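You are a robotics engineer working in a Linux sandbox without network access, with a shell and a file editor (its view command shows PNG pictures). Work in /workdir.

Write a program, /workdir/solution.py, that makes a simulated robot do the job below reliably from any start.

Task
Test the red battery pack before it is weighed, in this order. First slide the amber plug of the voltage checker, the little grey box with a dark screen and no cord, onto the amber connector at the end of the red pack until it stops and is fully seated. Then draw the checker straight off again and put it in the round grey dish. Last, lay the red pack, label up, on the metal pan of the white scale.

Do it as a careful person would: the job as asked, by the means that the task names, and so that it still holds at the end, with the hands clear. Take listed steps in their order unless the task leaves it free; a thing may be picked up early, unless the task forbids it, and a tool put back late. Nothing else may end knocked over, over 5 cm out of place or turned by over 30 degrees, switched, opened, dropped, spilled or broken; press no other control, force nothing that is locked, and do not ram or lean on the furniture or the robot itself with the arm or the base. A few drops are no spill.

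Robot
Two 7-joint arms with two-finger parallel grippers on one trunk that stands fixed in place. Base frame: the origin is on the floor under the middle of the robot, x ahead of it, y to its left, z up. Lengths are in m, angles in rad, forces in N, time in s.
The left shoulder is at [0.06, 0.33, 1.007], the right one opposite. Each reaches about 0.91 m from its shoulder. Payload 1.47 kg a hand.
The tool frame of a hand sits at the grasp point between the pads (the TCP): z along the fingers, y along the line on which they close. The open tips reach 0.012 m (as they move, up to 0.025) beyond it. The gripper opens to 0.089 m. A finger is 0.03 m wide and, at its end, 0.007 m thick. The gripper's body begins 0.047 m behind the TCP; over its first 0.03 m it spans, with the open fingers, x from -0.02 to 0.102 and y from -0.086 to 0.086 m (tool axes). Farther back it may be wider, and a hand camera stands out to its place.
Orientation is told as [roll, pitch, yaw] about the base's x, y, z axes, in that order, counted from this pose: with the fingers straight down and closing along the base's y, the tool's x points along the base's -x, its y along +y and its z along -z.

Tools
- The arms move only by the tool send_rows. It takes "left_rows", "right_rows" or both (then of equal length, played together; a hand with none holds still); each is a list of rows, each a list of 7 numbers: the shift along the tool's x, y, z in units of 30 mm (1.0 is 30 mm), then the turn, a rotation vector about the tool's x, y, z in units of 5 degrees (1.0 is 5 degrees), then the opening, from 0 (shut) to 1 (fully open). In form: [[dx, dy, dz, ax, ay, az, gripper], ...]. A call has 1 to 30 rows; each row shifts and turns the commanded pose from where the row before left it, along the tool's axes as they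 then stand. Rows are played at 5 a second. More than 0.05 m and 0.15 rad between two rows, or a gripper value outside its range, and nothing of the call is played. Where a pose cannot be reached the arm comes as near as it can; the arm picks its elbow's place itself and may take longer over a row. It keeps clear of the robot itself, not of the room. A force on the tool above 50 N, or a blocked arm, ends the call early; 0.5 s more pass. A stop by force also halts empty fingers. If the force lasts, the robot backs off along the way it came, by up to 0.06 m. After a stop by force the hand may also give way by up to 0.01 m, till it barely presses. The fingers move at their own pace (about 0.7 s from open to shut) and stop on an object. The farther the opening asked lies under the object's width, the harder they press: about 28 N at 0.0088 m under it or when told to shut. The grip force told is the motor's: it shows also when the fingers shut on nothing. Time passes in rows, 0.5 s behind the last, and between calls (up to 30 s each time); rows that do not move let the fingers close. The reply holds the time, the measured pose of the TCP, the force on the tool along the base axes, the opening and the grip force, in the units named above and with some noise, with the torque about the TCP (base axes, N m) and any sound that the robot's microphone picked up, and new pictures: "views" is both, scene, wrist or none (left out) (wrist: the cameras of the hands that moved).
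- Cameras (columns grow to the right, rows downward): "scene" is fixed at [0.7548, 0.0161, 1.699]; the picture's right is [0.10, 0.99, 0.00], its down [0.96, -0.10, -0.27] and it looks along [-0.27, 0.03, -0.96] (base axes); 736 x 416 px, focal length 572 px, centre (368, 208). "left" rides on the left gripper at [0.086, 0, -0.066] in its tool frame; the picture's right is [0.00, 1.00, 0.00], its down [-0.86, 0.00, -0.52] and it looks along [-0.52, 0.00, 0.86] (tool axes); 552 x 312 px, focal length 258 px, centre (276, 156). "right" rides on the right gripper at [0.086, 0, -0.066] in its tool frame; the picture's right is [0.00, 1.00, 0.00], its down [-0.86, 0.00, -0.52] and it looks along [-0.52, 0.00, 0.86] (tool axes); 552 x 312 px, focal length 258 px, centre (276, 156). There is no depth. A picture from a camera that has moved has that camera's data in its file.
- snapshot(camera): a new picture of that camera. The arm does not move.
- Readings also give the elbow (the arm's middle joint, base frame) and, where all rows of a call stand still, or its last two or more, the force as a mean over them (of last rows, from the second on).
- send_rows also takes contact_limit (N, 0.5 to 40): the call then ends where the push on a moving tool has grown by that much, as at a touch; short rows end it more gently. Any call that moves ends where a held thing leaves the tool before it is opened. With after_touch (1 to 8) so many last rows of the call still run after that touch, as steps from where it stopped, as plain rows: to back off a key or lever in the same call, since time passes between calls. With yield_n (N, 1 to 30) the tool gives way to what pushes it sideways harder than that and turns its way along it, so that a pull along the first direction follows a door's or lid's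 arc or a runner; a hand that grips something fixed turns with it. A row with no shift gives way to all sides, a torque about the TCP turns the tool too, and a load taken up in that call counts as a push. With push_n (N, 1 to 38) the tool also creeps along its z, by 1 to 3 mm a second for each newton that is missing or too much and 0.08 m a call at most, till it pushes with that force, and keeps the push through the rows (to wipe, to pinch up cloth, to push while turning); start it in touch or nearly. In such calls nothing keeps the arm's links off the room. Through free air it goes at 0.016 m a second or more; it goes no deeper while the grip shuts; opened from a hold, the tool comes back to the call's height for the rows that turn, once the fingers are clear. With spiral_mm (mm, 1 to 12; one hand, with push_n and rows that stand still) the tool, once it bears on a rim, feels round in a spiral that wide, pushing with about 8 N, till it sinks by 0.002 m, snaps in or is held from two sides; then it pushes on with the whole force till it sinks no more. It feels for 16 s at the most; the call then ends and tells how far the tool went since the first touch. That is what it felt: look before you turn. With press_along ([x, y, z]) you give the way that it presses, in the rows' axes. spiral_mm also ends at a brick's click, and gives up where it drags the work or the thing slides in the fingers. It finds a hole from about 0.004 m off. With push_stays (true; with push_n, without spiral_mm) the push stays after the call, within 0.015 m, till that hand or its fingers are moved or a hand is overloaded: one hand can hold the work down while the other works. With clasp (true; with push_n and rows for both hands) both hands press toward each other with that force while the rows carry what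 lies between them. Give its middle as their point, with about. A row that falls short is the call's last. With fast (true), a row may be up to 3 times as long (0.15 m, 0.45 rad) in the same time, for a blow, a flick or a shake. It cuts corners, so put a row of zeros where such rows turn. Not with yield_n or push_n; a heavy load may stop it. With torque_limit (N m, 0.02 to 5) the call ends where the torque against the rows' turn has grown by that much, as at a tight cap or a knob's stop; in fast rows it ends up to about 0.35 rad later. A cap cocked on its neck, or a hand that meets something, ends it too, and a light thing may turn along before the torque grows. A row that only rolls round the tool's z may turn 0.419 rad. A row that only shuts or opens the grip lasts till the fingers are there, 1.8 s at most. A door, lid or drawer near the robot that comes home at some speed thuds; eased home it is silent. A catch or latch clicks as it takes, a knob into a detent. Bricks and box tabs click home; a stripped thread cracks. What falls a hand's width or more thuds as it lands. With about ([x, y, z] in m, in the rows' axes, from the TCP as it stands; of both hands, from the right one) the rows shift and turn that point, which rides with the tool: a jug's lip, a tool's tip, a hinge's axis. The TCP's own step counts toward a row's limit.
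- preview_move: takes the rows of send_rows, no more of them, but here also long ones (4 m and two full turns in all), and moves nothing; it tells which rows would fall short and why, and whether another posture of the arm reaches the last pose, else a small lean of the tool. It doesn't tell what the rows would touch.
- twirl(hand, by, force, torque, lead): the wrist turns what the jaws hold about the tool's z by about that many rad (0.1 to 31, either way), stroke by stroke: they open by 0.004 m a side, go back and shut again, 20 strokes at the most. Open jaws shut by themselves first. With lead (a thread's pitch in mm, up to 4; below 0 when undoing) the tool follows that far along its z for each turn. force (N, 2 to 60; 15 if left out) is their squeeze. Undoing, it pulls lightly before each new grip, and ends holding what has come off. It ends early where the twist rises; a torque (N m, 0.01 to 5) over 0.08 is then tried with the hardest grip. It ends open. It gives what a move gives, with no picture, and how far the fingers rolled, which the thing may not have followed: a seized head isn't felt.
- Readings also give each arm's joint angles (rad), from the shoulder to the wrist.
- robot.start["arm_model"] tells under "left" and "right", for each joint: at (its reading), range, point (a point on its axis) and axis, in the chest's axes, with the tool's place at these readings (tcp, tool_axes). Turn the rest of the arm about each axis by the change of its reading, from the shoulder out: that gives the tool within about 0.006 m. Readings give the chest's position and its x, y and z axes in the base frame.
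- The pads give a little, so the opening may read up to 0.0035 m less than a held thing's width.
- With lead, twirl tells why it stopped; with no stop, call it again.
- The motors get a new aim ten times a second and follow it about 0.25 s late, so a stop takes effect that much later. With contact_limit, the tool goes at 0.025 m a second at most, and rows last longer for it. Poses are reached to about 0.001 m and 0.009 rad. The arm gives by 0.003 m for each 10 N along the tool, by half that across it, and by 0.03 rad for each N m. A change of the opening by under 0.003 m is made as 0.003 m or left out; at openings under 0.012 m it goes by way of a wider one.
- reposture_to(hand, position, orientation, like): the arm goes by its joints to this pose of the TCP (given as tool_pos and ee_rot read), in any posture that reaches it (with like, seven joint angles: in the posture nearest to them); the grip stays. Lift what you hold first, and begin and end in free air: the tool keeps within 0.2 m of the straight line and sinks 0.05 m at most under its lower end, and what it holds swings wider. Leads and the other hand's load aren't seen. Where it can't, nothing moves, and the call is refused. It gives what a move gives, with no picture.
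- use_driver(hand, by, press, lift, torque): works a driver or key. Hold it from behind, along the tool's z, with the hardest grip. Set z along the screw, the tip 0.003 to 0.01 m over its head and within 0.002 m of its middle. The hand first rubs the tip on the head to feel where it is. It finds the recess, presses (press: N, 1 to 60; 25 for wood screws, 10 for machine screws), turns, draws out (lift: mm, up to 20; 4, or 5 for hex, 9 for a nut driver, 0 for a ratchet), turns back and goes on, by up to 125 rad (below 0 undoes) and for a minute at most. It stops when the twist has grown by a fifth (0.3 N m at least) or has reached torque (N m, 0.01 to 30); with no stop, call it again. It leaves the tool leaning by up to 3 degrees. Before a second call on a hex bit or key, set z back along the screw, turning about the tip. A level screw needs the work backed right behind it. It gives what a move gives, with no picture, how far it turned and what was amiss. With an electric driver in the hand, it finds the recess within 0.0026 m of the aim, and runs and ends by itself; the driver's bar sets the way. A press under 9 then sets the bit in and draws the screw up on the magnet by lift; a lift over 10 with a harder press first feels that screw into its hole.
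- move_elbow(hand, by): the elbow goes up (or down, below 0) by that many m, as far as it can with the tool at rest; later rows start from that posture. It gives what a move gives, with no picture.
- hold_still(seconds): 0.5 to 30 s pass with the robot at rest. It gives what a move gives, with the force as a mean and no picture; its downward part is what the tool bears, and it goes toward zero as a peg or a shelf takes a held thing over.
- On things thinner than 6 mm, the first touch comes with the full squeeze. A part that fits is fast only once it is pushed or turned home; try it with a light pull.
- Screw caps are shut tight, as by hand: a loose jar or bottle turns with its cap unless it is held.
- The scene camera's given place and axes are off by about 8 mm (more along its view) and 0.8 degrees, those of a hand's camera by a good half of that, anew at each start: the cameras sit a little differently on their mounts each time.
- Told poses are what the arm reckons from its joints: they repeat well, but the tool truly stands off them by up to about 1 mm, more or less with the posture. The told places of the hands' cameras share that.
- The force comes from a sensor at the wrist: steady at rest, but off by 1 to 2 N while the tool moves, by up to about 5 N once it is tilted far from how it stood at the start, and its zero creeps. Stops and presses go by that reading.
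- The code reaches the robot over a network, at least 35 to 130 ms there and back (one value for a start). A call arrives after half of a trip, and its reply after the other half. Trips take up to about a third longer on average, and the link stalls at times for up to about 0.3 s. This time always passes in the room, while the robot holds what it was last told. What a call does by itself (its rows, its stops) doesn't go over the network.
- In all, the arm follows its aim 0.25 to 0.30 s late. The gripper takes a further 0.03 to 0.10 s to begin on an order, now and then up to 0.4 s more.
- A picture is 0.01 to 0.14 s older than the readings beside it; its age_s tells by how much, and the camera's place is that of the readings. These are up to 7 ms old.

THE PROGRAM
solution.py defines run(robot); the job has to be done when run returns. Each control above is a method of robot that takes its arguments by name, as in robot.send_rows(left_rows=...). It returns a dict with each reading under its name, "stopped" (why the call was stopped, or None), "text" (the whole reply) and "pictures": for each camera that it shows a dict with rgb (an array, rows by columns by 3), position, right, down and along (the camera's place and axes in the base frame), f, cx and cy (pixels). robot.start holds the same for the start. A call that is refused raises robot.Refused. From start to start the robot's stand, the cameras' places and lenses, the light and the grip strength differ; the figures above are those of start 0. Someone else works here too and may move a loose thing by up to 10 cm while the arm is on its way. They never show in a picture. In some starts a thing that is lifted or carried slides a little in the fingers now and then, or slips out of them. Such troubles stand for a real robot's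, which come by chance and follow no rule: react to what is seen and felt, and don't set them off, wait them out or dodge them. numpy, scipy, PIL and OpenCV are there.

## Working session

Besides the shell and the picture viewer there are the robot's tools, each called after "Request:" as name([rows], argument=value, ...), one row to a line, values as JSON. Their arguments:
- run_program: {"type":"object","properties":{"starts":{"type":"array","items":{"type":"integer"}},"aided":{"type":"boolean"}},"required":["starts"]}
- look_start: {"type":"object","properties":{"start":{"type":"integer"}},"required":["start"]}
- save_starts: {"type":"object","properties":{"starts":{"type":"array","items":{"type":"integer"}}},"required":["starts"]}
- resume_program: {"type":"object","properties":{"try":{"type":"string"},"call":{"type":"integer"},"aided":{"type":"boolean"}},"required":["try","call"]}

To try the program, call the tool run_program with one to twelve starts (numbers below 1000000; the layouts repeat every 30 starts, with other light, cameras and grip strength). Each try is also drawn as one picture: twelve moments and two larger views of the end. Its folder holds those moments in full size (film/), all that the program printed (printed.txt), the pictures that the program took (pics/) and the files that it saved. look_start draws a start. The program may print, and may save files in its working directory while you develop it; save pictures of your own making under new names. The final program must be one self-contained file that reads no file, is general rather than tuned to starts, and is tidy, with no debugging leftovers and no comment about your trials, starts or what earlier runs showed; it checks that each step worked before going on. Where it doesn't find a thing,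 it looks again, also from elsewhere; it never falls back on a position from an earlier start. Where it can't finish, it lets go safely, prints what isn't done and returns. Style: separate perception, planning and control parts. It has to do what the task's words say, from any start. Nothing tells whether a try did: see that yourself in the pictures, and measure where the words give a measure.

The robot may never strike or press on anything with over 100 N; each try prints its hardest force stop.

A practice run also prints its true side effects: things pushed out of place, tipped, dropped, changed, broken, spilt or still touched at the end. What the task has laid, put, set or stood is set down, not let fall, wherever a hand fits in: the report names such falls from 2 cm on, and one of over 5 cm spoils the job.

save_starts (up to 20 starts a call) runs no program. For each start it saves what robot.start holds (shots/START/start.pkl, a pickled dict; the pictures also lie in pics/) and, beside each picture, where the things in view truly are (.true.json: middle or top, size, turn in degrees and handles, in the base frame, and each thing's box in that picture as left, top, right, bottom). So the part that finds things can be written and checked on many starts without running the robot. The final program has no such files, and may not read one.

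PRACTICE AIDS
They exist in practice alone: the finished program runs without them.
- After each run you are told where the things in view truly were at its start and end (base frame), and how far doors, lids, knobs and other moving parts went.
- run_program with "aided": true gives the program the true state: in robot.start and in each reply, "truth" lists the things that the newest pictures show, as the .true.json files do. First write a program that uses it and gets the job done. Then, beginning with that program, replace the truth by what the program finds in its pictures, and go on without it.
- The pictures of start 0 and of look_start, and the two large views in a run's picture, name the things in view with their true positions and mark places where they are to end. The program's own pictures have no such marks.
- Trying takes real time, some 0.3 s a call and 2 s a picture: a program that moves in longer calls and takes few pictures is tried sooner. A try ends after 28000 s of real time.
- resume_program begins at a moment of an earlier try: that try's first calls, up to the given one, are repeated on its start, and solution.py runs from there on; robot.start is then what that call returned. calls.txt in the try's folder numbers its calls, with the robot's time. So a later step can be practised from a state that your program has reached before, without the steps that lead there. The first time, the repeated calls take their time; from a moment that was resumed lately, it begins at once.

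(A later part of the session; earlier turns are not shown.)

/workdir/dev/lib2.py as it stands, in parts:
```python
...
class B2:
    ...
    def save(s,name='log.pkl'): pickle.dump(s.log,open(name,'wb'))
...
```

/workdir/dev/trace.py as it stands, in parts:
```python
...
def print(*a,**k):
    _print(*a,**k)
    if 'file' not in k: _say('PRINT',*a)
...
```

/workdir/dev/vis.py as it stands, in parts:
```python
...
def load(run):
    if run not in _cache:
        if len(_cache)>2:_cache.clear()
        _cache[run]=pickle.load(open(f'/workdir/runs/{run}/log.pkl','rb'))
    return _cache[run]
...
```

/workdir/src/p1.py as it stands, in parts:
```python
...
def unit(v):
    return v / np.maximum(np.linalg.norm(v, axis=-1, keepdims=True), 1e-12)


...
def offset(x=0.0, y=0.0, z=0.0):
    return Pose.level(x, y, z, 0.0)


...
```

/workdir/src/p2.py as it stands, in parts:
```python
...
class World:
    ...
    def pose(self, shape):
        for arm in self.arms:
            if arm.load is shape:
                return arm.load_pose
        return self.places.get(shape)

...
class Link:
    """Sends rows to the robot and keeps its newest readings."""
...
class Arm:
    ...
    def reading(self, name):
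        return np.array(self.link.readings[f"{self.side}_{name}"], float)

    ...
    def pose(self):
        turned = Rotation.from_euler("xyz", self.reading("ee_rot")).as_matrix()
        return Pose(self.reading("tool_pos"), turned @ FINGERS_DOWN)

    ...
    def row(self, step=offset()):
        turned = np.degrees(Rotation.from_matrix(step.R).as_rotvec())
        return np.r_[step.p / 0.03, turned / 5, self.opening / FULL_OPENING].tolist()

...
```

View /workdir/v/m765b.png

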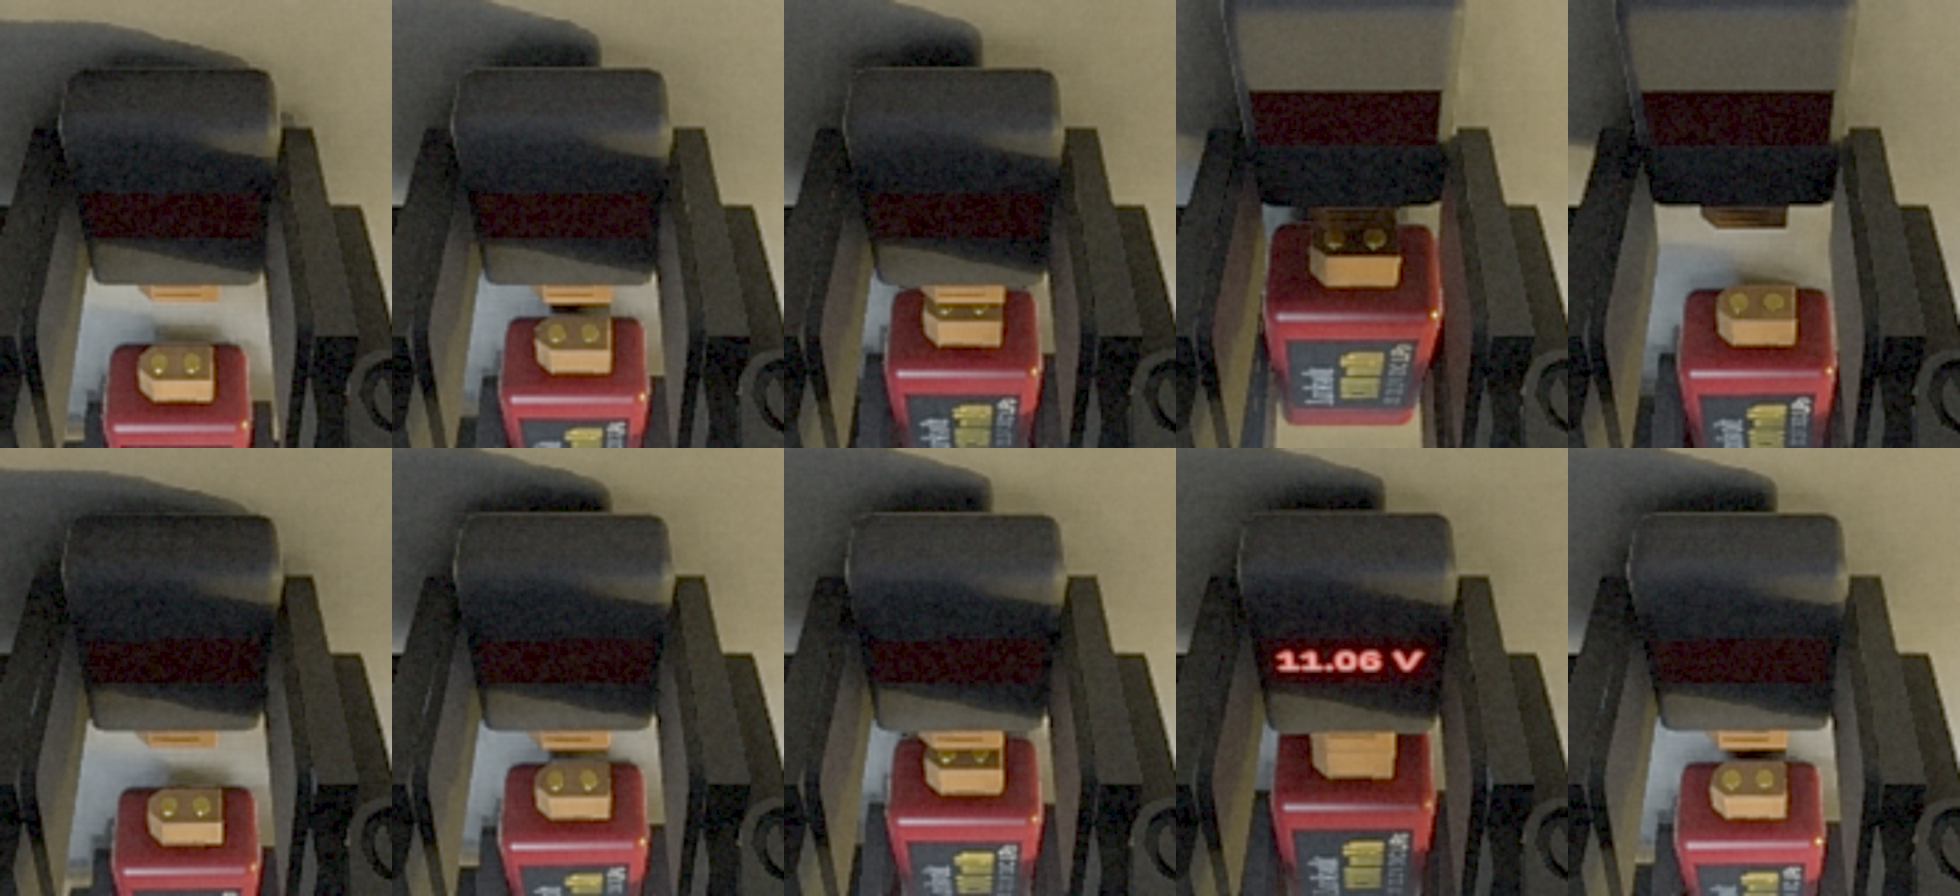

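```bash
cd /workdir && sed -n 76,128p runs/030_start765/calls.txt | tr '\n' ';'; echo; grep -c "checker slid in" runs/*/printed.txt | grep -v ":0"; cat dev/inject_plug.py
cat > dev/probe_tail.py <<'E'


# ---- probe ----
def run(robot):
    np.set_printoptions(precision=2, suppress=True, linewidth=200)
    link = Link(robot)
    left, right = Arm(link, "left"), Arm(link, "right")
    left.opening = right.opening = 0.0
    axis = right.pose.R[:, 0] * (1, 1, 0)
    axis = -unit(axis)
    tare = left.force - right.force
    print("axis", axis, "widths", left.width, right.width, left.reading("gripper_force"))
    for i in range(24):
        r = robot.send_rows(**{f"{a.side}_rows": [a.row(offset(*a.pose.R.T @ axis * s * 0.0015))]
                               for a, s in ((left, -1), (right, 1))}, views="wrist")
        link.readings = r
        f = (left.force - right.force - tare) @ axis / 2
        t = {e["name"]: e for e in r.get("truth") or []}
        c = t.get("voltage checker", {})
        print(i, f"t{r['t']:.1f} F{f:.1f} span {(left.pose.p - right.pose.p) @ axis * 1e3:.1f}", left.force,
              left.reading("ft_torque"), "z", round(left.pose.p[2] * 1e3, 1), round(right.pose.p[2] * 1e3, 1),
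              "x", round(left.pose.p[0] * 1e3, 1), round(right.pose.p[0] * 1e3, 1),
              c.get("centre"), c.get("tilt"), r.get("heard"))
        if f > 30:
            break
E
cat src/p1.py src/p2.py dev/probe_tail.py > solution.py
```

```text
76 99.8 s send_rows;77 99.8 s snapshot;78 100.9 s send_rows;79 102.1 s send_rows;80 102.1 s snapshot;81 103.6 s send_rows;82 103.7 s snapshot;83 104.8 s send_rows;84 104.8 s snapshot;85 106.3 s send_rows;86 107.3 s send_rows;87 108.1 s send_rows;88 108.9 s send_rows;89 109.7 s send_rows;90 110.5 s send_rows;91 111.3 s send_rows;92 112.1 s send_rows;93 113.0 s send_rows;94 113.8 s send_rows;95 114.6 s send_rows;96 115.4 s send_rows;97 116.2 s send_rows;98 117.0 s send_rows;99 117.8 s send_rows;100 118.7 s send_rows;101 119.5 s send_rows;102 120.3 s send_rows;103 121.1 s send_rows;104 121.9 s send_rows;105 122.7 s send_rows;106 123.6 s send_rows;107 124.4 s send_rows;108 125.2 s send_rows;109 126.0 s send_rows;110 126.1 s snapshot;111 126.9 s send_rows;112 127.7 s send_rows;113 128.5 s send_rows;114 129.3 s send_rows;115 130.1 s send_rows;116 130.9 s send_rows;117 131.7 s send_rows;118 132.6 s send_rows;119 133.4 s send_rows;120 134.2 s send_rows;121 135.0 s send_rows;122 135.8 s send_rows;123 136.6 s send_rows;124 137.4 s send_rows;125 138.3 s send_rows;126 139.1 s send_rows;127 139.1 s snapshot;128 140.3 s send_rows;
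runs/013_start0/printed.txt:2
runs/013_start2/printed.txt:1
runs/013_start4/printed.txt:6
runs/013_start6/printed.txt:1
runs/013_start7/printed.txt:1
runs/026_start9/printed.txt:1
runs/027_start35/printed.txt:1
runs/028_start51/printed.txt:1
import random as _rnd
_n={'line':0,'press':0,'pull':0,'carry':0}
_line=Job.line_up
def _line2(job):
    _line(job); _n['line']+=1
    if _n['line']==1:
        d=np.array([0,_rnd.choice((-1,1))*_rnd.uniform(0.002,0.006),_rnd.uniform(-0.001,0.003)]); print('INJECT miss',d)
        job.left.move_load(job.left.load_pose@offset(*d),0.003)
Job.line_up=_line2
_press=Squeeze.press
def _press2(s):
    _press(s); _n['press']+=1; print('  pressed',s.snapped,round(s.force,1),round(s.span*1e3,1))
    if _n['press']==2: raise Setback('INJECT after press')
Squeeze.press=_press2
_pull=Squeeze.pull
def _pull2(s):
    if s.snapped and not _n['pull']:
        _n['pull']=1; raise Setback('INJECT before pull')
    r=_pull(s); print('  pulled',r); return r
Squeeze.pull=_pull2
_check=Job.check_load
def _check2(job,arm):
    _check(job,arm); w=job.world
    if arm.load is PACK and not _n['carry'] and flat_distance(arm.load_pose.p,w.pose(SCALE).p)<0.09:
        _n['carry']=1; raise Setback('INJECT in carry')
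Job.check_load=_check2
```

Request:
resume_program(try="030_start765", call=85, aided=true)

```text
start 765: the program ran to its end; ended at 125 s after 23 calls; force stops 0; side effects: pack red is still touched; volt checker is still touched; picture: runs/032_start765/film.png
truly, at the start (base frame, m): red battery pack middle [0.711, -0.1, 0.76], turned -90.0 degrees; voltage checker middle [0.621, 0.07, 0.756], turned -90.0 degrees; grey parts dish middle [0.59, 0.17, 0.76], turned -90.0 degrees; scale pan top [0.664, -0.31, 0.78], turned -90.0 degrees; scale power button middle [0.572, -0.265, 0.772], slid to -0.0 (shut 0.0, open 0.002); tare button middle [0.572, -0.355, 0.772], slid to -0.0 (shut 0.0, open 0.002); bench scale middle [0.64, -0.31, 0.761], turned -90.0 degrees; scale pan middle [0.664, -0.31, 0.778], slid to 0.0001 (shut -0.001, open 0.004)
truly, at the end (base frame, m): red battery pack middle [0.617, -0.054, 0.761], turned 180.0 degrees; voltage checker middle [0.616, 0.017, 0.757], turned -178.0 degrees; scale pan top [0.664, -0.31, 0.78], turned -90.0 degrees; scale power button middle [0.572, -0.265, 0.772], slid to -0.0 (shut 0.0, open 0.002); bench scale middle [0.64, -0.31, 0.761], turned -90.0 degrees; scale pan middle [0.664, -0.31, 0.778], slid to 0.0001 (shut -0.001, open 0.004); tare button middle [0.572, -0.355, 0.772], slid to -0.0 (shut 0.0, open 0.002); spare radio receiver middle [0.92, -0.194, 0.763], turned -63.0 degrees; long-nose pliers middle [0.945, 0.094, 0.759], turned -85.0 degrees; five-wire signal lead middle [0.907, -0.256, 0.757], turned -90.0 degrees; pliers handle middle [0.962, 0.11, 0.759], turned to -0.0 degrees (shut 0.0, open 35.0); motor bell middle [0.936, 0.12, 0.925], turned to 0.0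 degrees (shut 0.0, open 360.0); red propeller nut middle [0.936, 0.12, 0.947], turned -90.0 degrees; motor bell middle [0.936, -0.22, 0.925], turned to 0.0 degrees (shut 0.0, open 360.0); red propeller nut middle [0.936, -0.22, 0.947], turned -90.0 degrees; flight battery's amber socket middle [1.012, 0.01, 0.766], turned -28.0 degrees
truly, parts that move: scale power button slides from 0 (shut) to 2 (open) mm: -0 at the start, -0 to -0 on the way, -0 at the end; tare button slides from 0 (shut) to 2 (open) mm: -0 at the start, -0 to -0 on the way, -0 at the end; scale pan slides from -1 (shut) to 4 (open) mm: 0.1 at the start, 0.1 to 0.1 on the way, 0.1 at the end; motor bell turns from 0 (shut) to 360 (open) degrees: 0 at the start, 0 to 0 on the way, 0 at the end; motor bell turns from 0 (shut) to 360 (open) degrees: 0 at the start, 0 to 0 on the way, 0 at the end; motor bell turns from 0 (shut) to 360 (open) degrees: 0 at the start, 0 to 0 on the way, 0 at the end; pliers handle turns from 0 (shut) to 35 (open) degrees: -0 at the start, -0 to -0 on the way, -0 at the end

2 t108.9 F5.5 span 87.2 [0.5 5.8 0.7] [ 0.05  0.06 -0.04] z 782.0 778.1 x 608.2 610.4 [0.609, 0.009, 0.76] 89 None
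3 t109.7 F6.5 span 87.4 [0.2 7.3 1.4] [ 0.01  0.03 -0.05] z 781.8 778.0 x 609.0 611.2 [0.609, 0.009, 0.76] 89 None
4 t110.6 F8.5 span 87.1 [0.3 9.1 1.5] [ 0.04  0.04 -0.06] z 781.7 778.2 x 609.4 611.3 [0.61, 0.009, 0.76] 89 None
5 t111.4 F9.9 span 87.0 [-0.2 10.5  1.9] [ 0.05  0.05 -0.06] z 781.6 778.3 x 610.0 611.7 [0.61, 0.009, 0.76] 89 None
6 t112.2 F11.6 span 86.8 [ 0.1 11.6  2. ] [ 0.09  0.07 -0.05] z 781.5 778.4 x 610.1 611.7 [0.611, 0.009, 0.76] 89 None
7 t113.0 F6.0 span 71.9 [0.1 6.1 1.9] [-0.63  0.08 -0.1 ] z 782.6 777.8 x 608.8 610.1 [0.609, 0.018, 0.757] 89 None
8 t113.8 F6.9 span 70.7 [0.5 6.8 1.6] [-0.52  0.12 -0.05] z 782.6 778.1 x 609.3 610.9 [0.609, 0.019, 0.757] 90 None
9 t114.7 F8.2 span 69.6 [0.2 8.2 2. ] [-0.67  0.09 -0.12] z 783.0 778.1 x 609.8 611.6 [0.61, 0.019, 0.757] 90 None
10 t115.5 F10.4 span 69.1 [-0.1 10.6  2.1] [-0.84  0.07 -0.17] z 783.1 778.1 x 610.0 611.6 [0.61, 0.018, 0.757] 91 None
11 t116.3 F11.7 span 68.7 [-0.2 11.9  2.4] [-0.95  0.06 -0.15] z 783.3 778.5 x 610.8 612.3 [0.611, 0.018, 0.757] 91 None
12 t117.1 F13.4 span 68.7 [-0.3 13.5  2.2] [-1.02  0.02 -0.17] z 783.3 778.5 x 611.0 612.4 [0.611, 0.018, 0.757] 91 None
13 t118.0 F15.6 span 68.6 [-1.2 16.3  3.1] [-1.08  0.04 -0.21] z 783.2 778.5 x 611.8 613.0 [0.612, 0.018, 0.757] 91 None
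14 t118.8 F16.8 span 68.6 [-0.9 17.4  3. ] [-1.1   0.07 -0.22] z 783.2 778.5 x 611.9 613.1 [0.612, 0.017, 0.757] 91 None
15 t119.6 F18.7 span 68.4 [-0.7 18.6  2.9] [-1.15  0.09 -0.22] z 783.1 778.2 x 612.4 614.0 [0.612, 0.017, 0.757] 91 None
16 t120.5 F20.9 span 68.6 [-0.9 20.9  3.4] [-1.2   0.08 -0.28] z 783.0 778.6 x 613.3 614.5 [0.613, 0.017, 0.757] 91 None
17 t121.3 F21.9 span 68.6 [-1.6 22.2  3.6] [-1.23  0.   -0.27] z 783.0 778.6 x 613.8 615.0 [0.614, 0.017, 0.757] 91 None
18 t122.1 F24.4 span 68.7 [-2.  24.8  4.2] [-1.28  0.03 -0.3 ] z 783.3 778.4 x 614.0 615.1 [0.614, 0.017, 0.757] 91 None
19 t122.9 F26.1 span 68.8 [-2.  25.9  4.2] [-1.32 -0.02 -0.31] z 783.3 778.4 x 614.5 615.6 [0.614, 0.017, 0.757] 91 None
20 t123.7 F28.0 span 68.9 [-2.6 28.7  5.1] [-1.37  0.01 -0.36] z 782.9 778.4 x 614.8 615.8 [0.615, 0.017, 0.757] 91 None
21 t124.6 F29.5 span 69.0 [-2.6 29.6  5.1] [-1.38 -0.02 -0.34] z 782.9 778.4 x 615.3 616.2 [0.615, 0.017, 0.757] 91 None
22 t125.4 F31.2 span 68.5 [-2.2 31.7  5.2] [-1.44 -0.04 -0.4 ] z 782.9 778.4 x 616.0 617.2 [0.616, 0.017, 0.757] 91 None
```

Request:
resume_program(try="030_start652", call=88, aided=true)

```text
start 652: the program ran to its end; ended at 124 s after 20 calls; force stops 0; side effects: pack red is still touched; volt checker is still touched; picture: runs/033_start652/film.png
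truly, at the start (base frame, m): red battery pack middle [0.711, -0.05, 0.76], turned -90.0 degrees; voltage checker middle [0.621, 0.12, 0.756], turned -90.0 degrees; grey parts dish middle [0.59, 0.22, 0.76], turned -90.0 degrees; scale pan top [0.664, -0.26, 0.78], turned -90.0 degrees; scale power button middle [0.572, -0.215, 0.772], slid to -0.0 (shut 0.0, open 0.002); tare button middle [0.572, -0.305, 0.772], slid to -0.0 (shut 0.0, open 0.002); bench scale middle [0.64, -0.26, 0.761], turned -90.0 degrees; scale pan middle [0.664, -0.26, 0.778], slid to 0.0001 (shut -0.001, open 0.004)
truly, at the end (base frame, m): red battery pack middle [0.618, -0.041, 0.761], turned 180.0 degrees; voltage checker middle [0.617, 0.029, 0.757], turned -178.0 degrees; grey parts dish middle [0.59, 0.22, 0.76], turned -90.0 degrees; scale pan top [0.664, -0.26, 0.78], turned -90.0 degrees; scale power button middle [0.572, -0.215, 0.772], slid to -0.0 (shut 0.0, open 0.002); bench scale middle [0.64, -0.26, 0.761], turned -90.0 degrees; scale pan middle [0.664, -0.26, 0.778], slid to 0.0001 (shut -0.001, open 0.004); tare button middle [0.572, -0.305, 0.772], slid to -0.0 (shut 0.0, open 0.002)
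truly, parts that move: scale power button slides from 0 (shut) to 2 (open) mm: -0 at the start, -0 to -0 on the way, -0 at the end; tare button slides from 0 (shut) to 2 (open) mm: -0 at the start, -0 to -0 on the way, -0 at the end; scale pan slides from -1 (shut) to 4 (open) mm: 0.1 at the start, 0.1 to 0.1 on the way, 0.1 at the end; pliers handle turns from 0 (shut) to 35 (open) degrees: -0 at the start, -0 to -0 on the way, -0 at the end
axis [-0.02  1.    0.  ] widths 0.032 0.034 27.8
0 t108.3 F0.1 span 90.0 [0.1 0.8 0. ] [-0.12  0.01  0.  ] z 782.1 777.4 x 608.9 610.9 [0.61, 0.031, 0.758] 91 None
1 t109.1 F1.8 span 88.5 [-0.1  2.8  0.3] [-0.06  0.01  0.  ] z 782.0 777.2 x 608.7 611.2 [0.609, 0.03, 0.757] 91 None
2 t110.0 F3.5 span 88.3 [0.  4.4 0. ] [ 0.07 -0.04  0.01] z 781.8 777.3 x 609.3 611.7 [0.61, 0.03, 0.757] 91 None
3 t110.8 F5.1 span 88.2 [-0.5  5.8 -0.3] [ 0.05  0.04 -0.04] z 781.9 777.4 x 609.4 611.5 [0.61, 0.03, 0.757] 91 None
4 t111.7 F7.0 span 88.0 [ 0.3  7.7 -0.5] [ 0.11  0.02 -0.04] z 782.0 777.3 x 610.2 612.2 [0.611, 0.03, 0.757] 91 None
5 t112.5 F8.6 span 88.0 [-0.5  9.7  1.1] [ 0.08  0.05 -0.07] z 781.9 777.4 x 611.0 612.7 [0.612, 0.03, 0.757] 91 None
6 t113.3 F9.8 span 87.8 [ 0.  10.6  0.3] [ 0.14  0.03 -0.05] z 782.0 777.6 x 611.1 612.8 [0.612, 0.03, 0.757] 91 None
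7 t114.1 F12.0 span 87.5 [-0.1 12.7  0.3] [ 0.17  0.03 -0.05] z 781.7 777.7 x 611.7 613.2 [0.612, 0.03, 0.757] 91 None
8 t115.0 F13.0 span 87.4 [-0.3 13.8  0.6] [ 0.21  0.01 -0.04] z 781.6 777.7 x 612.0 613.8 [0.613, 0.03, 0.757] 91 None
9 t115.8 F14.4 span 86.2 [-0.8 15.1  0.9] [ 0.2   0.03 -0.12] z 781.6 777.6 x 612.0 614.0 [0.613, 0.03, 0.757] 91 None
10 t116.6 F16.1 span 86.1 [-1.1 17.4  1.7] [ 0.22  0.04 -0.14] z 781.6 777.6 x 612.4 614.4 [0.613, 0.029, 0.757] 90 None
11 t117.4 F17.8 span 86.2 [-1.3 19.   2. ] [ 0.24  0.05 -0.16] z 781.8 777.8 x 612.9 614.4 [0.614, 0.029, 0.757] 90 None
12 t118.2 F19.3 span 86.1 [-1.1 20.1  2.1] [ 0.28  0.03 -0.16] z 781.8 777.9 x 612.9 614.5 [0.614, 0.029, 0.757] 90 None
13 t119.1 F20.7 span 86.0 [-1.7 21.5  2.7] [ 0.28  0.07 -0.2 ] z 781.8 777.9 x 613.2 614.7 [0.614, 0.029, 0.757] 90 None
14 t119.9 F23.0 span 86.0 [-1.6 23.9  2.9] [ 0.34  0.06 -0.2 ] z 781.7 778.1 x 614.1 615.8 [0.615, 0.03, 0.757] 90 None
15 t120.7 F24.1 span 85.9 [-2.1 25.2  3.1] [ 0.37  0.08 -0.23] z 781.7 778.1 x 614.4 616.0 [0.615, 0.03, 0.757] 90 None
16 t121.5 F25.9 span 86.0 [-1.1 26.6  3. ] [ 0.41  0.04 -0.2 ] z 781.7 778.1 x 615.0 616.6 [0.616, 0.03, 0.757] 90 None
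17 t122.4 F27.7 span 85.9 [-2.2 29.   3.9] [ 0.45  0.09 -0.26] z 781.7 778.2 x 615.5 616.9 [0.616, 0.03, 0.757] 90 None
18 t123.2 F29.5 span 85.6 [-2.3 30.5  4.1] [ 0.48  0.08 -0.26] z 781.9 778.2 x 615.9 617.2 [0.616, 0.03, 0.757] 90 None
19 t124.0 F31.1 span 85.4 [-2.2 31.9  4.2] [ 0.47  0.07 -0.25] z 781.7 778.2 x 616.4 617.6 [0.617, 0.029, 0.757] 90 None
```

```bash
cd /workdir && cp src/final_v4.py solution.py; ls runs/032_start765/film runs/032_start765/pics | tr '\n' ' '; python - <<'E'
from PIL import Image
import glob, numpy as np
f=sorted(glob.glob('/workdir/runs/032_start765/film/*.png'))
a=Image.open(f[-1]).convert('RGB'); print(a.size,f[-1])
p=sorted(glob.glob('/workdir/runs/032_start765/pics/*_right.png')); q=sorted(glob.glob('/workdir/runs/032_start765/pics/*_left.png'))
out=Image.new('RGB',(1660,940))
W,H=a.size
out.paste(a.crop((int(W*.25),int(H*.25),int(W*.75),int(H*.85))).resize((1100,744),Image.BICUBIC),(0,0))
for i,g in enumerate((p[6],p[-1],q[-1])):
    im=Image.open(g).convert('RGB'); out.paste(Image.fromarray(((np.asarray(im)/255.)**0.6*255).astype('uint8')),(1104,i*313))
out.save('/workdir/v/a.png')
E
```

```text
runs/032_start765/film: 00_0s.png 01_13s.png 02_26s.png 03_38s.png 04_51s.png 05_64s.png 06_69s.png 07_80s.png 08_93s.png 09_104s.png 10_116s.png 11_125s.png  runs/032_start765/pics: 104_left.json 104_left.png 104_right.json 104_right.png 105_left.json 105_left.png 105_right.json 105_right.png 106_left.json 106_left.png 106_right.json 106_right.png 107_left.json 107_left.png 107_right.json 107_right.png 109_left.json 109_left.png 109_right.json 109_right.png 110_left.json 110_left.png 110_right.json 110_right.png 111_left.json 111_left.png 111_right.json 111_right.png 112_left.json 112_left.png 112_right.json 112_right.png 113_left.json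 113_left.png 113_right.json 113_right.png 114_left.json 114_left.png 114_right.json 114_right.png 115_left.json 115_left.png 115_right.json 115_right.png 116_left.json 116_left.png 116_right.json 116_right.png 118_left.json 118_left.png 118_right.json 118_right.png 119_left.json 119_left.png 119_right.json 119_right.png 120_left.json 120_left.png 120_right.json 120_right.png 121_left.json 121_left.png 121_right.json 121_right.png 122_left.json 122_left.png 122_right.json 122_right.png 123_left.json 123_left.png 123_right.json 123_right.png 124_left.json 124_left.png 124_right.json 124_right.png 125_left.json 125_left.png 125_right.json 125_right.png 127_left.json 127_left.png 127_right.json 127_right.png 128_left.json 128_left.png 128_right.json 128_right.png 129_left.json 129_left.png 129_right.json 129_right.png (640, 400) /workdir/runs/032_start765/film/11_125s.png
```

View /workdir/v/a.png

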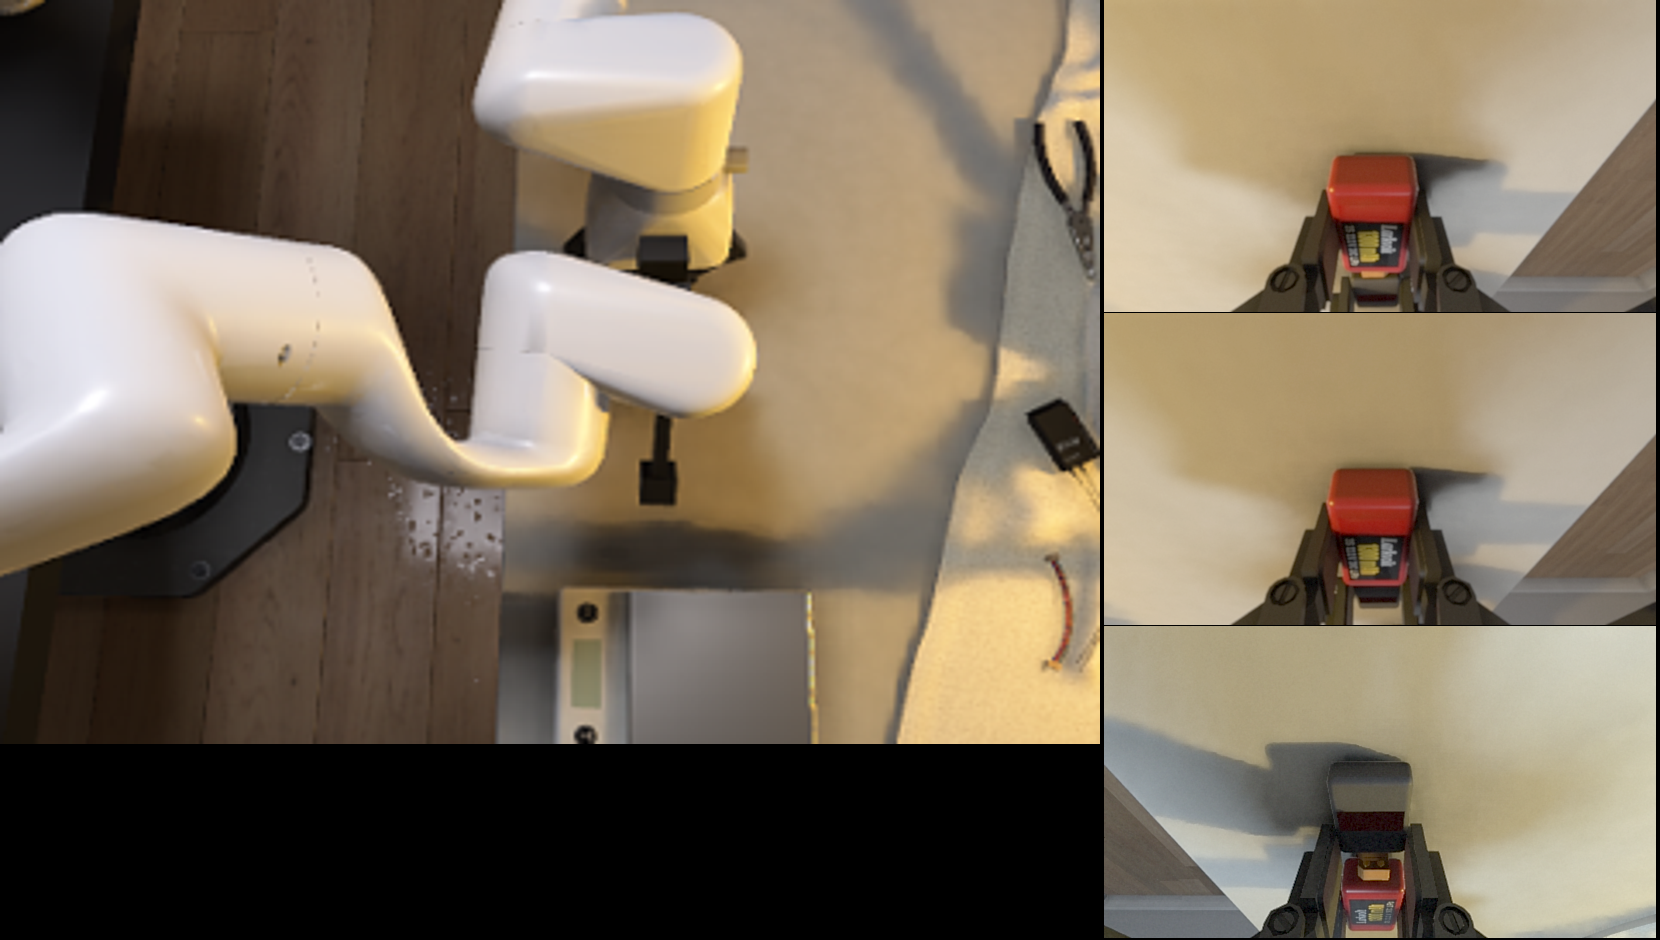

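```bash
cd /workdir && ls runs/030_start652/film runs/030_start765/film runs/033_start652/film | tr '\n' ' '; python - <<'E'
from PIL import Image
import glob, numpy as np
fs=['runs/030_start652/film/06_125s.png','runs/030_start652/film/09_222s.png','runs/030_start652/film/04_82s.png','runs/030_start652/film/10_261s.png']
out=Image.new('RGB',(1800,1200))
for i,f in enumerate(fs):
    a=Image.open(f).convert('RGB'); W,H=a.size
    im=a.crop((int(W*.3),int(H*.35),int(W*.8),int(H*.35+W/3))).resize((900,600),Image.BICUBIC)
    out.paste(Image.fromarray(((np.asarray(im)/255.)**0.7*255).astype('uint8')),((i%2)*900,(i//2)*600))
out.save('v/a.png'); print(W,H)
E
```

```text
runs/030_start652/film: 00_0s.png 01_21s.png 02_39s.png 03_65s.png 04_82s.png 05_106s.png 06_125s.png 07_156s.png 08_176s.png 09_222s.png 10_261s.png 11_305s.png  runs/030_start765/film: 00_0s.png 01_13s.png 02_38s.png 03_59s.png 04_80s.png 05_98s.png 06_123s.png 07_144s.png 08_178s.png 09_211s.png 10_264s.png 11_282s.png  runs/033_start652/film: 00_0s.png 01_13s.png 02_28s.png 03_34s.png 04_45s.png 05_60s.png 06_70s.png 07_82s.png 08_95s.png 09_100s.png 10_112s.png 11_124s.png 640 400
```

View /workdir/v/a.png

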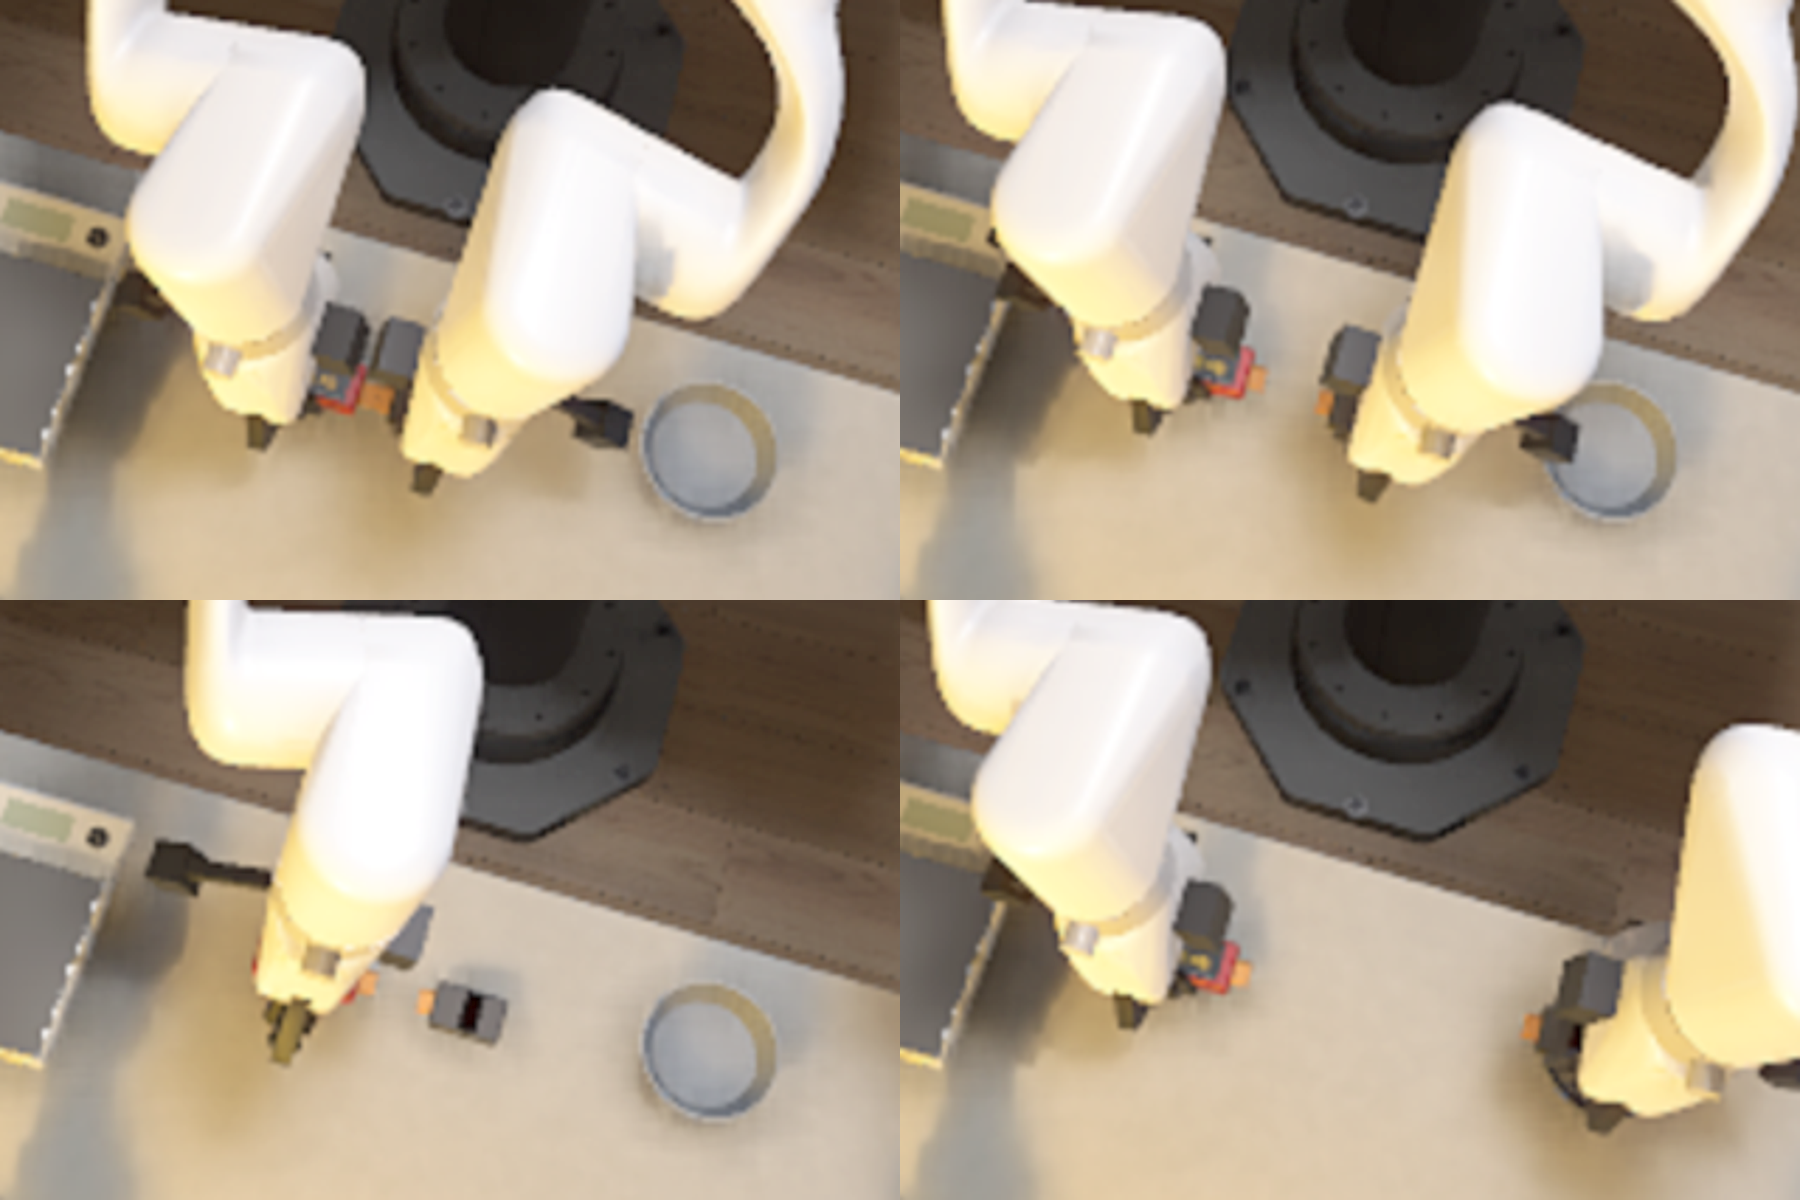

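```bash
cd /workdir && python - <<'E'
import glob,pickle,re,numpy as np
rows=[]
for r in sorted(glob.glob('runs/02[6-9]_*')+glob.glob('runs/031_*')):
    try: log=pickle.load(open(r+'/log.pkl','rb'))['log']
    except Exception as e: continue
    idx=[i for i,(n,k,o) in enumerate(log) if n=='send_rows' and 'left_rows' in k and 'right_rows' in k]
    if not idx: continue
    i0=idx[0]; sp=lambda o:np.linalg.norm((np.array(o['left_tool_pos'])-o['right_tool_pos'])[:2])*1e3
    s0=sp(log[i0-1][2]); seq=[]
    i=i0
    while i in idx: seq.append(sp(log[i][2])); i+=1
    tq=[log[j][2]['left_ft_torque'][0] for j in range(i0,i)]
    rows.append((s0,s0-min(seq),len(seq),min(tq),max(tq)))
a=np.array(rows); print(len(a)); print('min',a.min(0).round(2),'\nmean',a.mean(0).round(2),'\nmax',a.max(0).round(2))
E
grep -n "TEST_GRIP\|TEST_GAP\|0.005), 0.003" src/p1.py src/p2.py
```

```text
36
min [88.3   2.2  12.   -0.18  0.11] 
mean [ 9.232e+01  5.270e+00  1.364e+01 -2.000e-02  2.500e-01] 
max [9.885e+01 1.473e+01 1.700e+01 6.000e-02 3.500e-01]
src/p2.py:180:TEST_GRIP = (0, 12.0)    # from behind, the hands leaning apart while pack and checker meet
src/p2.py:181:TEST_GAP = 0.03          # between plug and connector as the two are taken up
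src/p2.py:239:    return world.laid_flat(CHECKER, facing(pack, TEST_GAP))
src/p2.py:248:        checker = facing(place, TEST_GAP)
src/p2.py:619:            if self.try_pick(shape, TEST_GRIP):
src/p2.py:681:        left.move_load(facing(pack, 0.005), 0.003)
```

```bash
cd /workdir && cat > dev/spans.py <<'E'
import glob,pickle,sys,numpy as np
for r in sorted(sum((glob.glob(a) for a in sys.argv[1:]),[])):
    try: log=pickle.load(open(r+'/log.pkl','rb'))['log']
    except Exception as e: continue
    idx=[i for i,(n,k,o) in enumerate(log) if n=='send_rows' and 'left_rows' in k and 'right_rows' in k]
    if not idx: continue
    i0=idx[0]; sp=lambda o:np.linalg.norm((np.array(o['left_tool_pos'])-o['right_tool_pos'])[:2])*1e3
    s0=sp(log[i0-1][2]); seq=[]; i=i0
    while i in idx: seq.append(sp(log[i][2])); i+=1
    print(r[5:],f'{s0:.1f} min {min(seq):.1f} travel {s0-min(seq):.1f} maxstep {np.max(-np.diff([s0]+seq)):.1f}',end=' | ')
E
python dev/spans.py 'runs/02[6-9]_*' 'runs/031_*'
```

```text
026_start10 94.7 min 88.9 travel 5.8 maxstep 3.1 | 026_start11 90.2 min 86.2 travel 4.0 maxstep 1.8 | 026_start6 92.9 min 86.7 travel 6.2 maxstep 3.1 | 026_start7 95.6 min 88.9 travel 6.7 maxstep 2.8 | 026_start8 91.9 min 87.8 travel 4.1 maxstep 2.0 | 026_start9 91.6 min 86.6 travel 5.0 maxstep 2.9 | 027_start28 90.9 min 87.2 travel 3.7 maxstep 1.7 | 027_start29 94.5 min 87.8 travel 6.7 maxstep 2.5 | 027_start30 88.3 min 86.1 travel 2.2 maxstep 0.8 | 027_start31 90.5 min 85.7 travel 4.8 maxstep 2.6 | 027_start32 93.5 min 86.8 travel 6.7 maxstep 4.3 | 027_start33 94.2 min 87.5 travel 6.7 maxstep 3.5 | 027_start34 90.9 min 87.5 travel 3.4 maxstep 1.5 | 027_start35 94.5 min 89.1 travel 5.4 maxstep 3.2 | 027_start36 90.3 min 86.0 travel 4.3 maxstep 1.9 | 027_start37 92.7 min 87.5 travel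 5.2 maxstep 2.6 | 027_start38 92.0 min 87.5 travel 4.5 maxstep 2.3 | 027_start39 90.4 min 84.7 travel 5.7 maxstep 2.5 | 028_start40 90.7 min 84.5 travel 6.2 maxstep 2.4 | 028_start41 93.0 min 87.3 travel 5.7 maxstep 3.4 | 028_start42 91.4 min 87.1 travel 4.3 maxstep 2.5 | 028_start43 95.4 min 89.6 travel 5.8 maxstep 2.3 | 028_start44 94.5 min 88.3 travel 6.1 maxstep 3.3 | 028_start45 91.2 min 86.0 travel 5.2 maxstep 2.4 | 028_start46 92.5 min 87.2 travel 5.3 maxstep 3.5 | 028_start47 90.4 min 86.7 travel 3.7 maxstep 1.6 | 028_start48 91.5 min 87.0 travel 4.5 maxstep 2.2 | 028_start49 91.3 min 85.6 travel 5.7 maxstep 2.4 | 028_start50 91.4 min 87.4 travel 4.0 maxstep 2.1 | 028_start51 93.7 min 88.4 travel 5.3 maxstep 2.3 | 029_start52 98.8 min 84.1 travel 14.7 maxstep 4.1 | 029_start53 92.9 min 88.9 travel 4.0 maxstep 1.9 | 029_start54 94.8 min 89.3 travel 5.5 maxstep 3.4 | 029_start55 88.7 min 85.1 travel 3.6 maxstep 1.5 | 031_start652 92.0 min 87.1 travel 4.9 maxstep 2.1 | 031_start765 89.6 min 85.5 travel 4.1 maxstep 1.9 | 
```

```bash
cd /workdir && grep -n -B8 -A36 "line_up" runs/029_start52/trace.txt | cut -c1-190 | head -60; cat runs/029_start52/printed.txt
```

```text
42-  88.0     v20 confirm True red pack n1 s0.87 sh1.00 (609.8 -49.2 749.6 h89.3 p0.0 r-0.0) d (0.4 0.1 -0.0 h-0.2 p0.0 r-0.0) err [-0.1  0.3 -0.4] tilt90 yaw180.0
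43-  93.4     v21 confirm True red pack n1 s0.79 sh1.00 (609.5 -49.8 749.6 h89.7 p-0.0 r-0.0) d (-0.6 0.2 -0.0 h0.3 p-0.0 r-0.0) err [-0.4 -0.3 -0.4] tilt90 yaw180.0
44-  94.7     v22 grasp red pack n1 s0.72 sh0.73 (609.6 -49.8 749.5 h89.2 p-0.9 r-0.6) d (-0.0 0.4 -0.1 h-0.1 p-0.9 r0.0) err [-0.4  0.7 -0.4] tilt90 yaw179.0
45-  94.7 # 72 hold_for_test checker (611.3 61.5 749.6 h-90.7 p0.0 r0.0)
46-  94.7 # 72 try_pick checker (0, 12.0)
47-  99.1     v23 confirm True checker n1 s0.79 sh1.00 (610.4 58.3 749.6 h-90.0 p-0.0 r0.0) d (2.9 0.2 0.0 h0.2 p-0.0 r0.0) err [ 0.4 -1.7 -0.4] tilt90 yaw-180.0
48- 104.7     v24 confirm True checker n1 s0.72 sh1.00 (610.5 57.6 749.6 h-90.1 p-0.0 r0.0) d (0.7 0.1 0.0 h-0.1 p-0.0 r0.0) err [ 0.5 -2.4 -0.4] tilt90 yaw-180.0
49- 106.1     v25 grasp checker n1 s0.69 sh0.73 (610.7 57.6 749.8 h-89.8 p-0.5 r-0.3) d (-0.1 0.2 0.2 h0.1 p-0.5 r0.0) err [ 0.8 -2.4 -0.2] tilt90 yaw-179.0
50: 106.1 # 80 line_up
51- 108.6     v26 follow sag0.0 checker n10 s0.72 sh0.73 (611.8 52.1 754.1 h-90.6 p-0.9 r0.8) d (-0.0 0.1 2.2 h0.2 p-0.7 r-0.0) err [ 0.8 -1.9  0.2] tilt90 yaw180.0
52- 110.1     v27 lineup red pack n1 s0.39 sh0.49 (611.2 -44.2 749.6 h89.3 p-0.0 r-0.4) d (5.4 -1.2 -0.0 h-0.0 p0.0 r-0.0) err [ 1.3  6.3 -0.4] tilt90 yaw179.0
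53- 110.1     v28 follow sag0.0 checker n10 s0.62 sh0.73 (610.7 44.1 754.0 h-90.3 p-1.6 r0.4) d (-0.0 0.2 2.3 h0.4 p-1.0 r-0.0) err [ 0.7 -2.9  0.1] tilt90 yaw180.0
54- 111.6     v29 lineup red pack n1 s0.46 sh0.49 (610.5 -43.8 749.6 h89.3 p-0.0 r-0.4) d (5.8 -0.6 -0.0 h-0.0 p0.0 r-0.0) err [ 0.6  6.7 -0.4] tilt90 yaw179.0
55- 111.6     v30 follow sag0.0 checker n10 s0.63 sh0.73 (612.0 49.5 754.2 h-90.5 p-1.4 r0.4) d (-0.1 0.1 2.3 h0.3 p-0.8 r-0.0) err [ 1.  -2.5  0.4] tilt90 yaw180.0
56- 113.3     v31 lineup red pack n1 s0.47 sh0.47 (611.2 -43.3 749.6 h89.2 p-0.0 r-0.4) d (0.4 -0.6 -0.0 h-0.0 p0.0 r-0.0) err [ 1.3  7.2 -0.4] tilt90 yaw179.0
57- 114.2       sq 1.5 F0.1 span 96.3 [-0.1 -0.1  0.1] [-0.5 -0.7  0. ]
58- 115.1       sq 1.5 F0.0 span 92.2 [ 0.  -0.1  0.1] [-0.1 -0.5 -0.1]
59- 116.0       sq 1.5 F-0.0 span 89.4 [ 0.   0.  -0.1] [-0.3 -0.3 -0.2]
60- 116.8       sq 1.5 F-0.0 span 86.5 [-0.2 -0.1  0.2] [ 0.  -0.4 -0.2]
61- 117.8       sq 1.5 F2.1 span 86.0 [-0.1  2.3  0.3] [-0.4 -2.3  0.2]
62- 118.7       sq 1.5 F3.9 span 85.9 [-0.9  4.2  0.9] [ 0.2 -3.9  0. ]
63- 119.6       sq 1.5 F5.8 span 85.9 [-0.3  5.7  0.9] [ 0.1 -6.3  0.5]
64- 120.5       sq 1.5 F7.2 span 86.0 [-0.8  7.3  1.1] [-0.3 -7.5  0.1]
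65- 121.4       sq 1.5 F9.0 span 85.8 [0.1 8.8 0.3] [-0.2 -9.5  0.6]
66- 122.3       sq 1.5 F11.0 span 85.4 [-0.5 10.7  1.7] [ -1.3 -11.5   1.4]
67- 123.2       sq 1.5 F12.2 span 85.2 [-0.8 11.9  0.8] [ -0.6 -12.9   1.1]
68- 124.0       sq 1.5 F13.9 span 85.4 [-1.7 14.   2.3] [ -0.3 -14.1   1. ]
69- 125.1       sq 1.5 F14.8 span 85.3 [-0.2 14.5  1. ] [ -0.9 -15.4   1.4]
70- 126.0   # 102 send_rows stopped:  heard: snap
71- 126.0       sq 1.5 F17.2 span 84.2 [-1.3 17.3  2.6] [  0.2 -17.5   0.9]
72- 126.8       sq 1.5 F18.6 span 84.2 [-1.6 18.8  3. ] [ -0.6 -18.7   1.5]
73- 127.7       sq 1.5 F20.6 span 84.2 [-1.7 20.7  3.4] [ -0.4 -20.9   1.8]
74- 128.6       sq 1.5 F22.2 span 84.1 [-1.7 22.1  3.7] [ -1.1 -22.7   2.4]
75- 128.6     glow 0.295
76- 129.6       sq -3.0 F19.1 span 84.1 [-0.5 19.3  3. ] [  0.4 -19.3   1.4]
77- 130.5       sq -3.0 F15.3 span 84.2 [-0.1 15.2  2.1] [  0.7 -15.7   1. ]
78- 131.4       sq -3.0 F12.4 span 84.4 [-0.6 12.4  1.8] [  0.1 -12.8   0.8]
79- 132.3       sq -3.0 F9.0 span 84.5 [0.  8.6 1.3] [ 0.3 -9.7  0.4]
80- 133.1       sq -3.0 F4.7 span 84.5 [0.1 4.5 0.6] [ 0.  -5.3  0.7]
81- 134.0       sq -1.9 F4.0 span 84.4 [-1.2  4.   0.8] [ 0.5 -4.4 -0.6]
82- 134.9       sq -1.6 F1.2 span 84.5 [-0.8  1.1  0.8] [ 0.1 -1.6 -0.5]
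83- 134.9 # 113 draw_off
84- 135.8       sq -1.5 F-0.3 span 84.6 [-2.5 -0.3  1.1] [ 2.   0.  -0.4]
85- 136.7       sq -1.5 F-3.6 span 84.7 [-1.6 -3.5  0.1] [ 1.5  3.4 -0.5]
86- 137.6       sq -1.5 F-4.6 span 84.8 [-2.2 -4.6 -0.3] [ 1.8  4.2 -0.5]
INJECT stale dish [0.09 0.   0.  ]
INJECT stale scale [ 0.072 -0.     0.   ]
Done: the pack is tested and on the pan, and the checker is in the dish.
```

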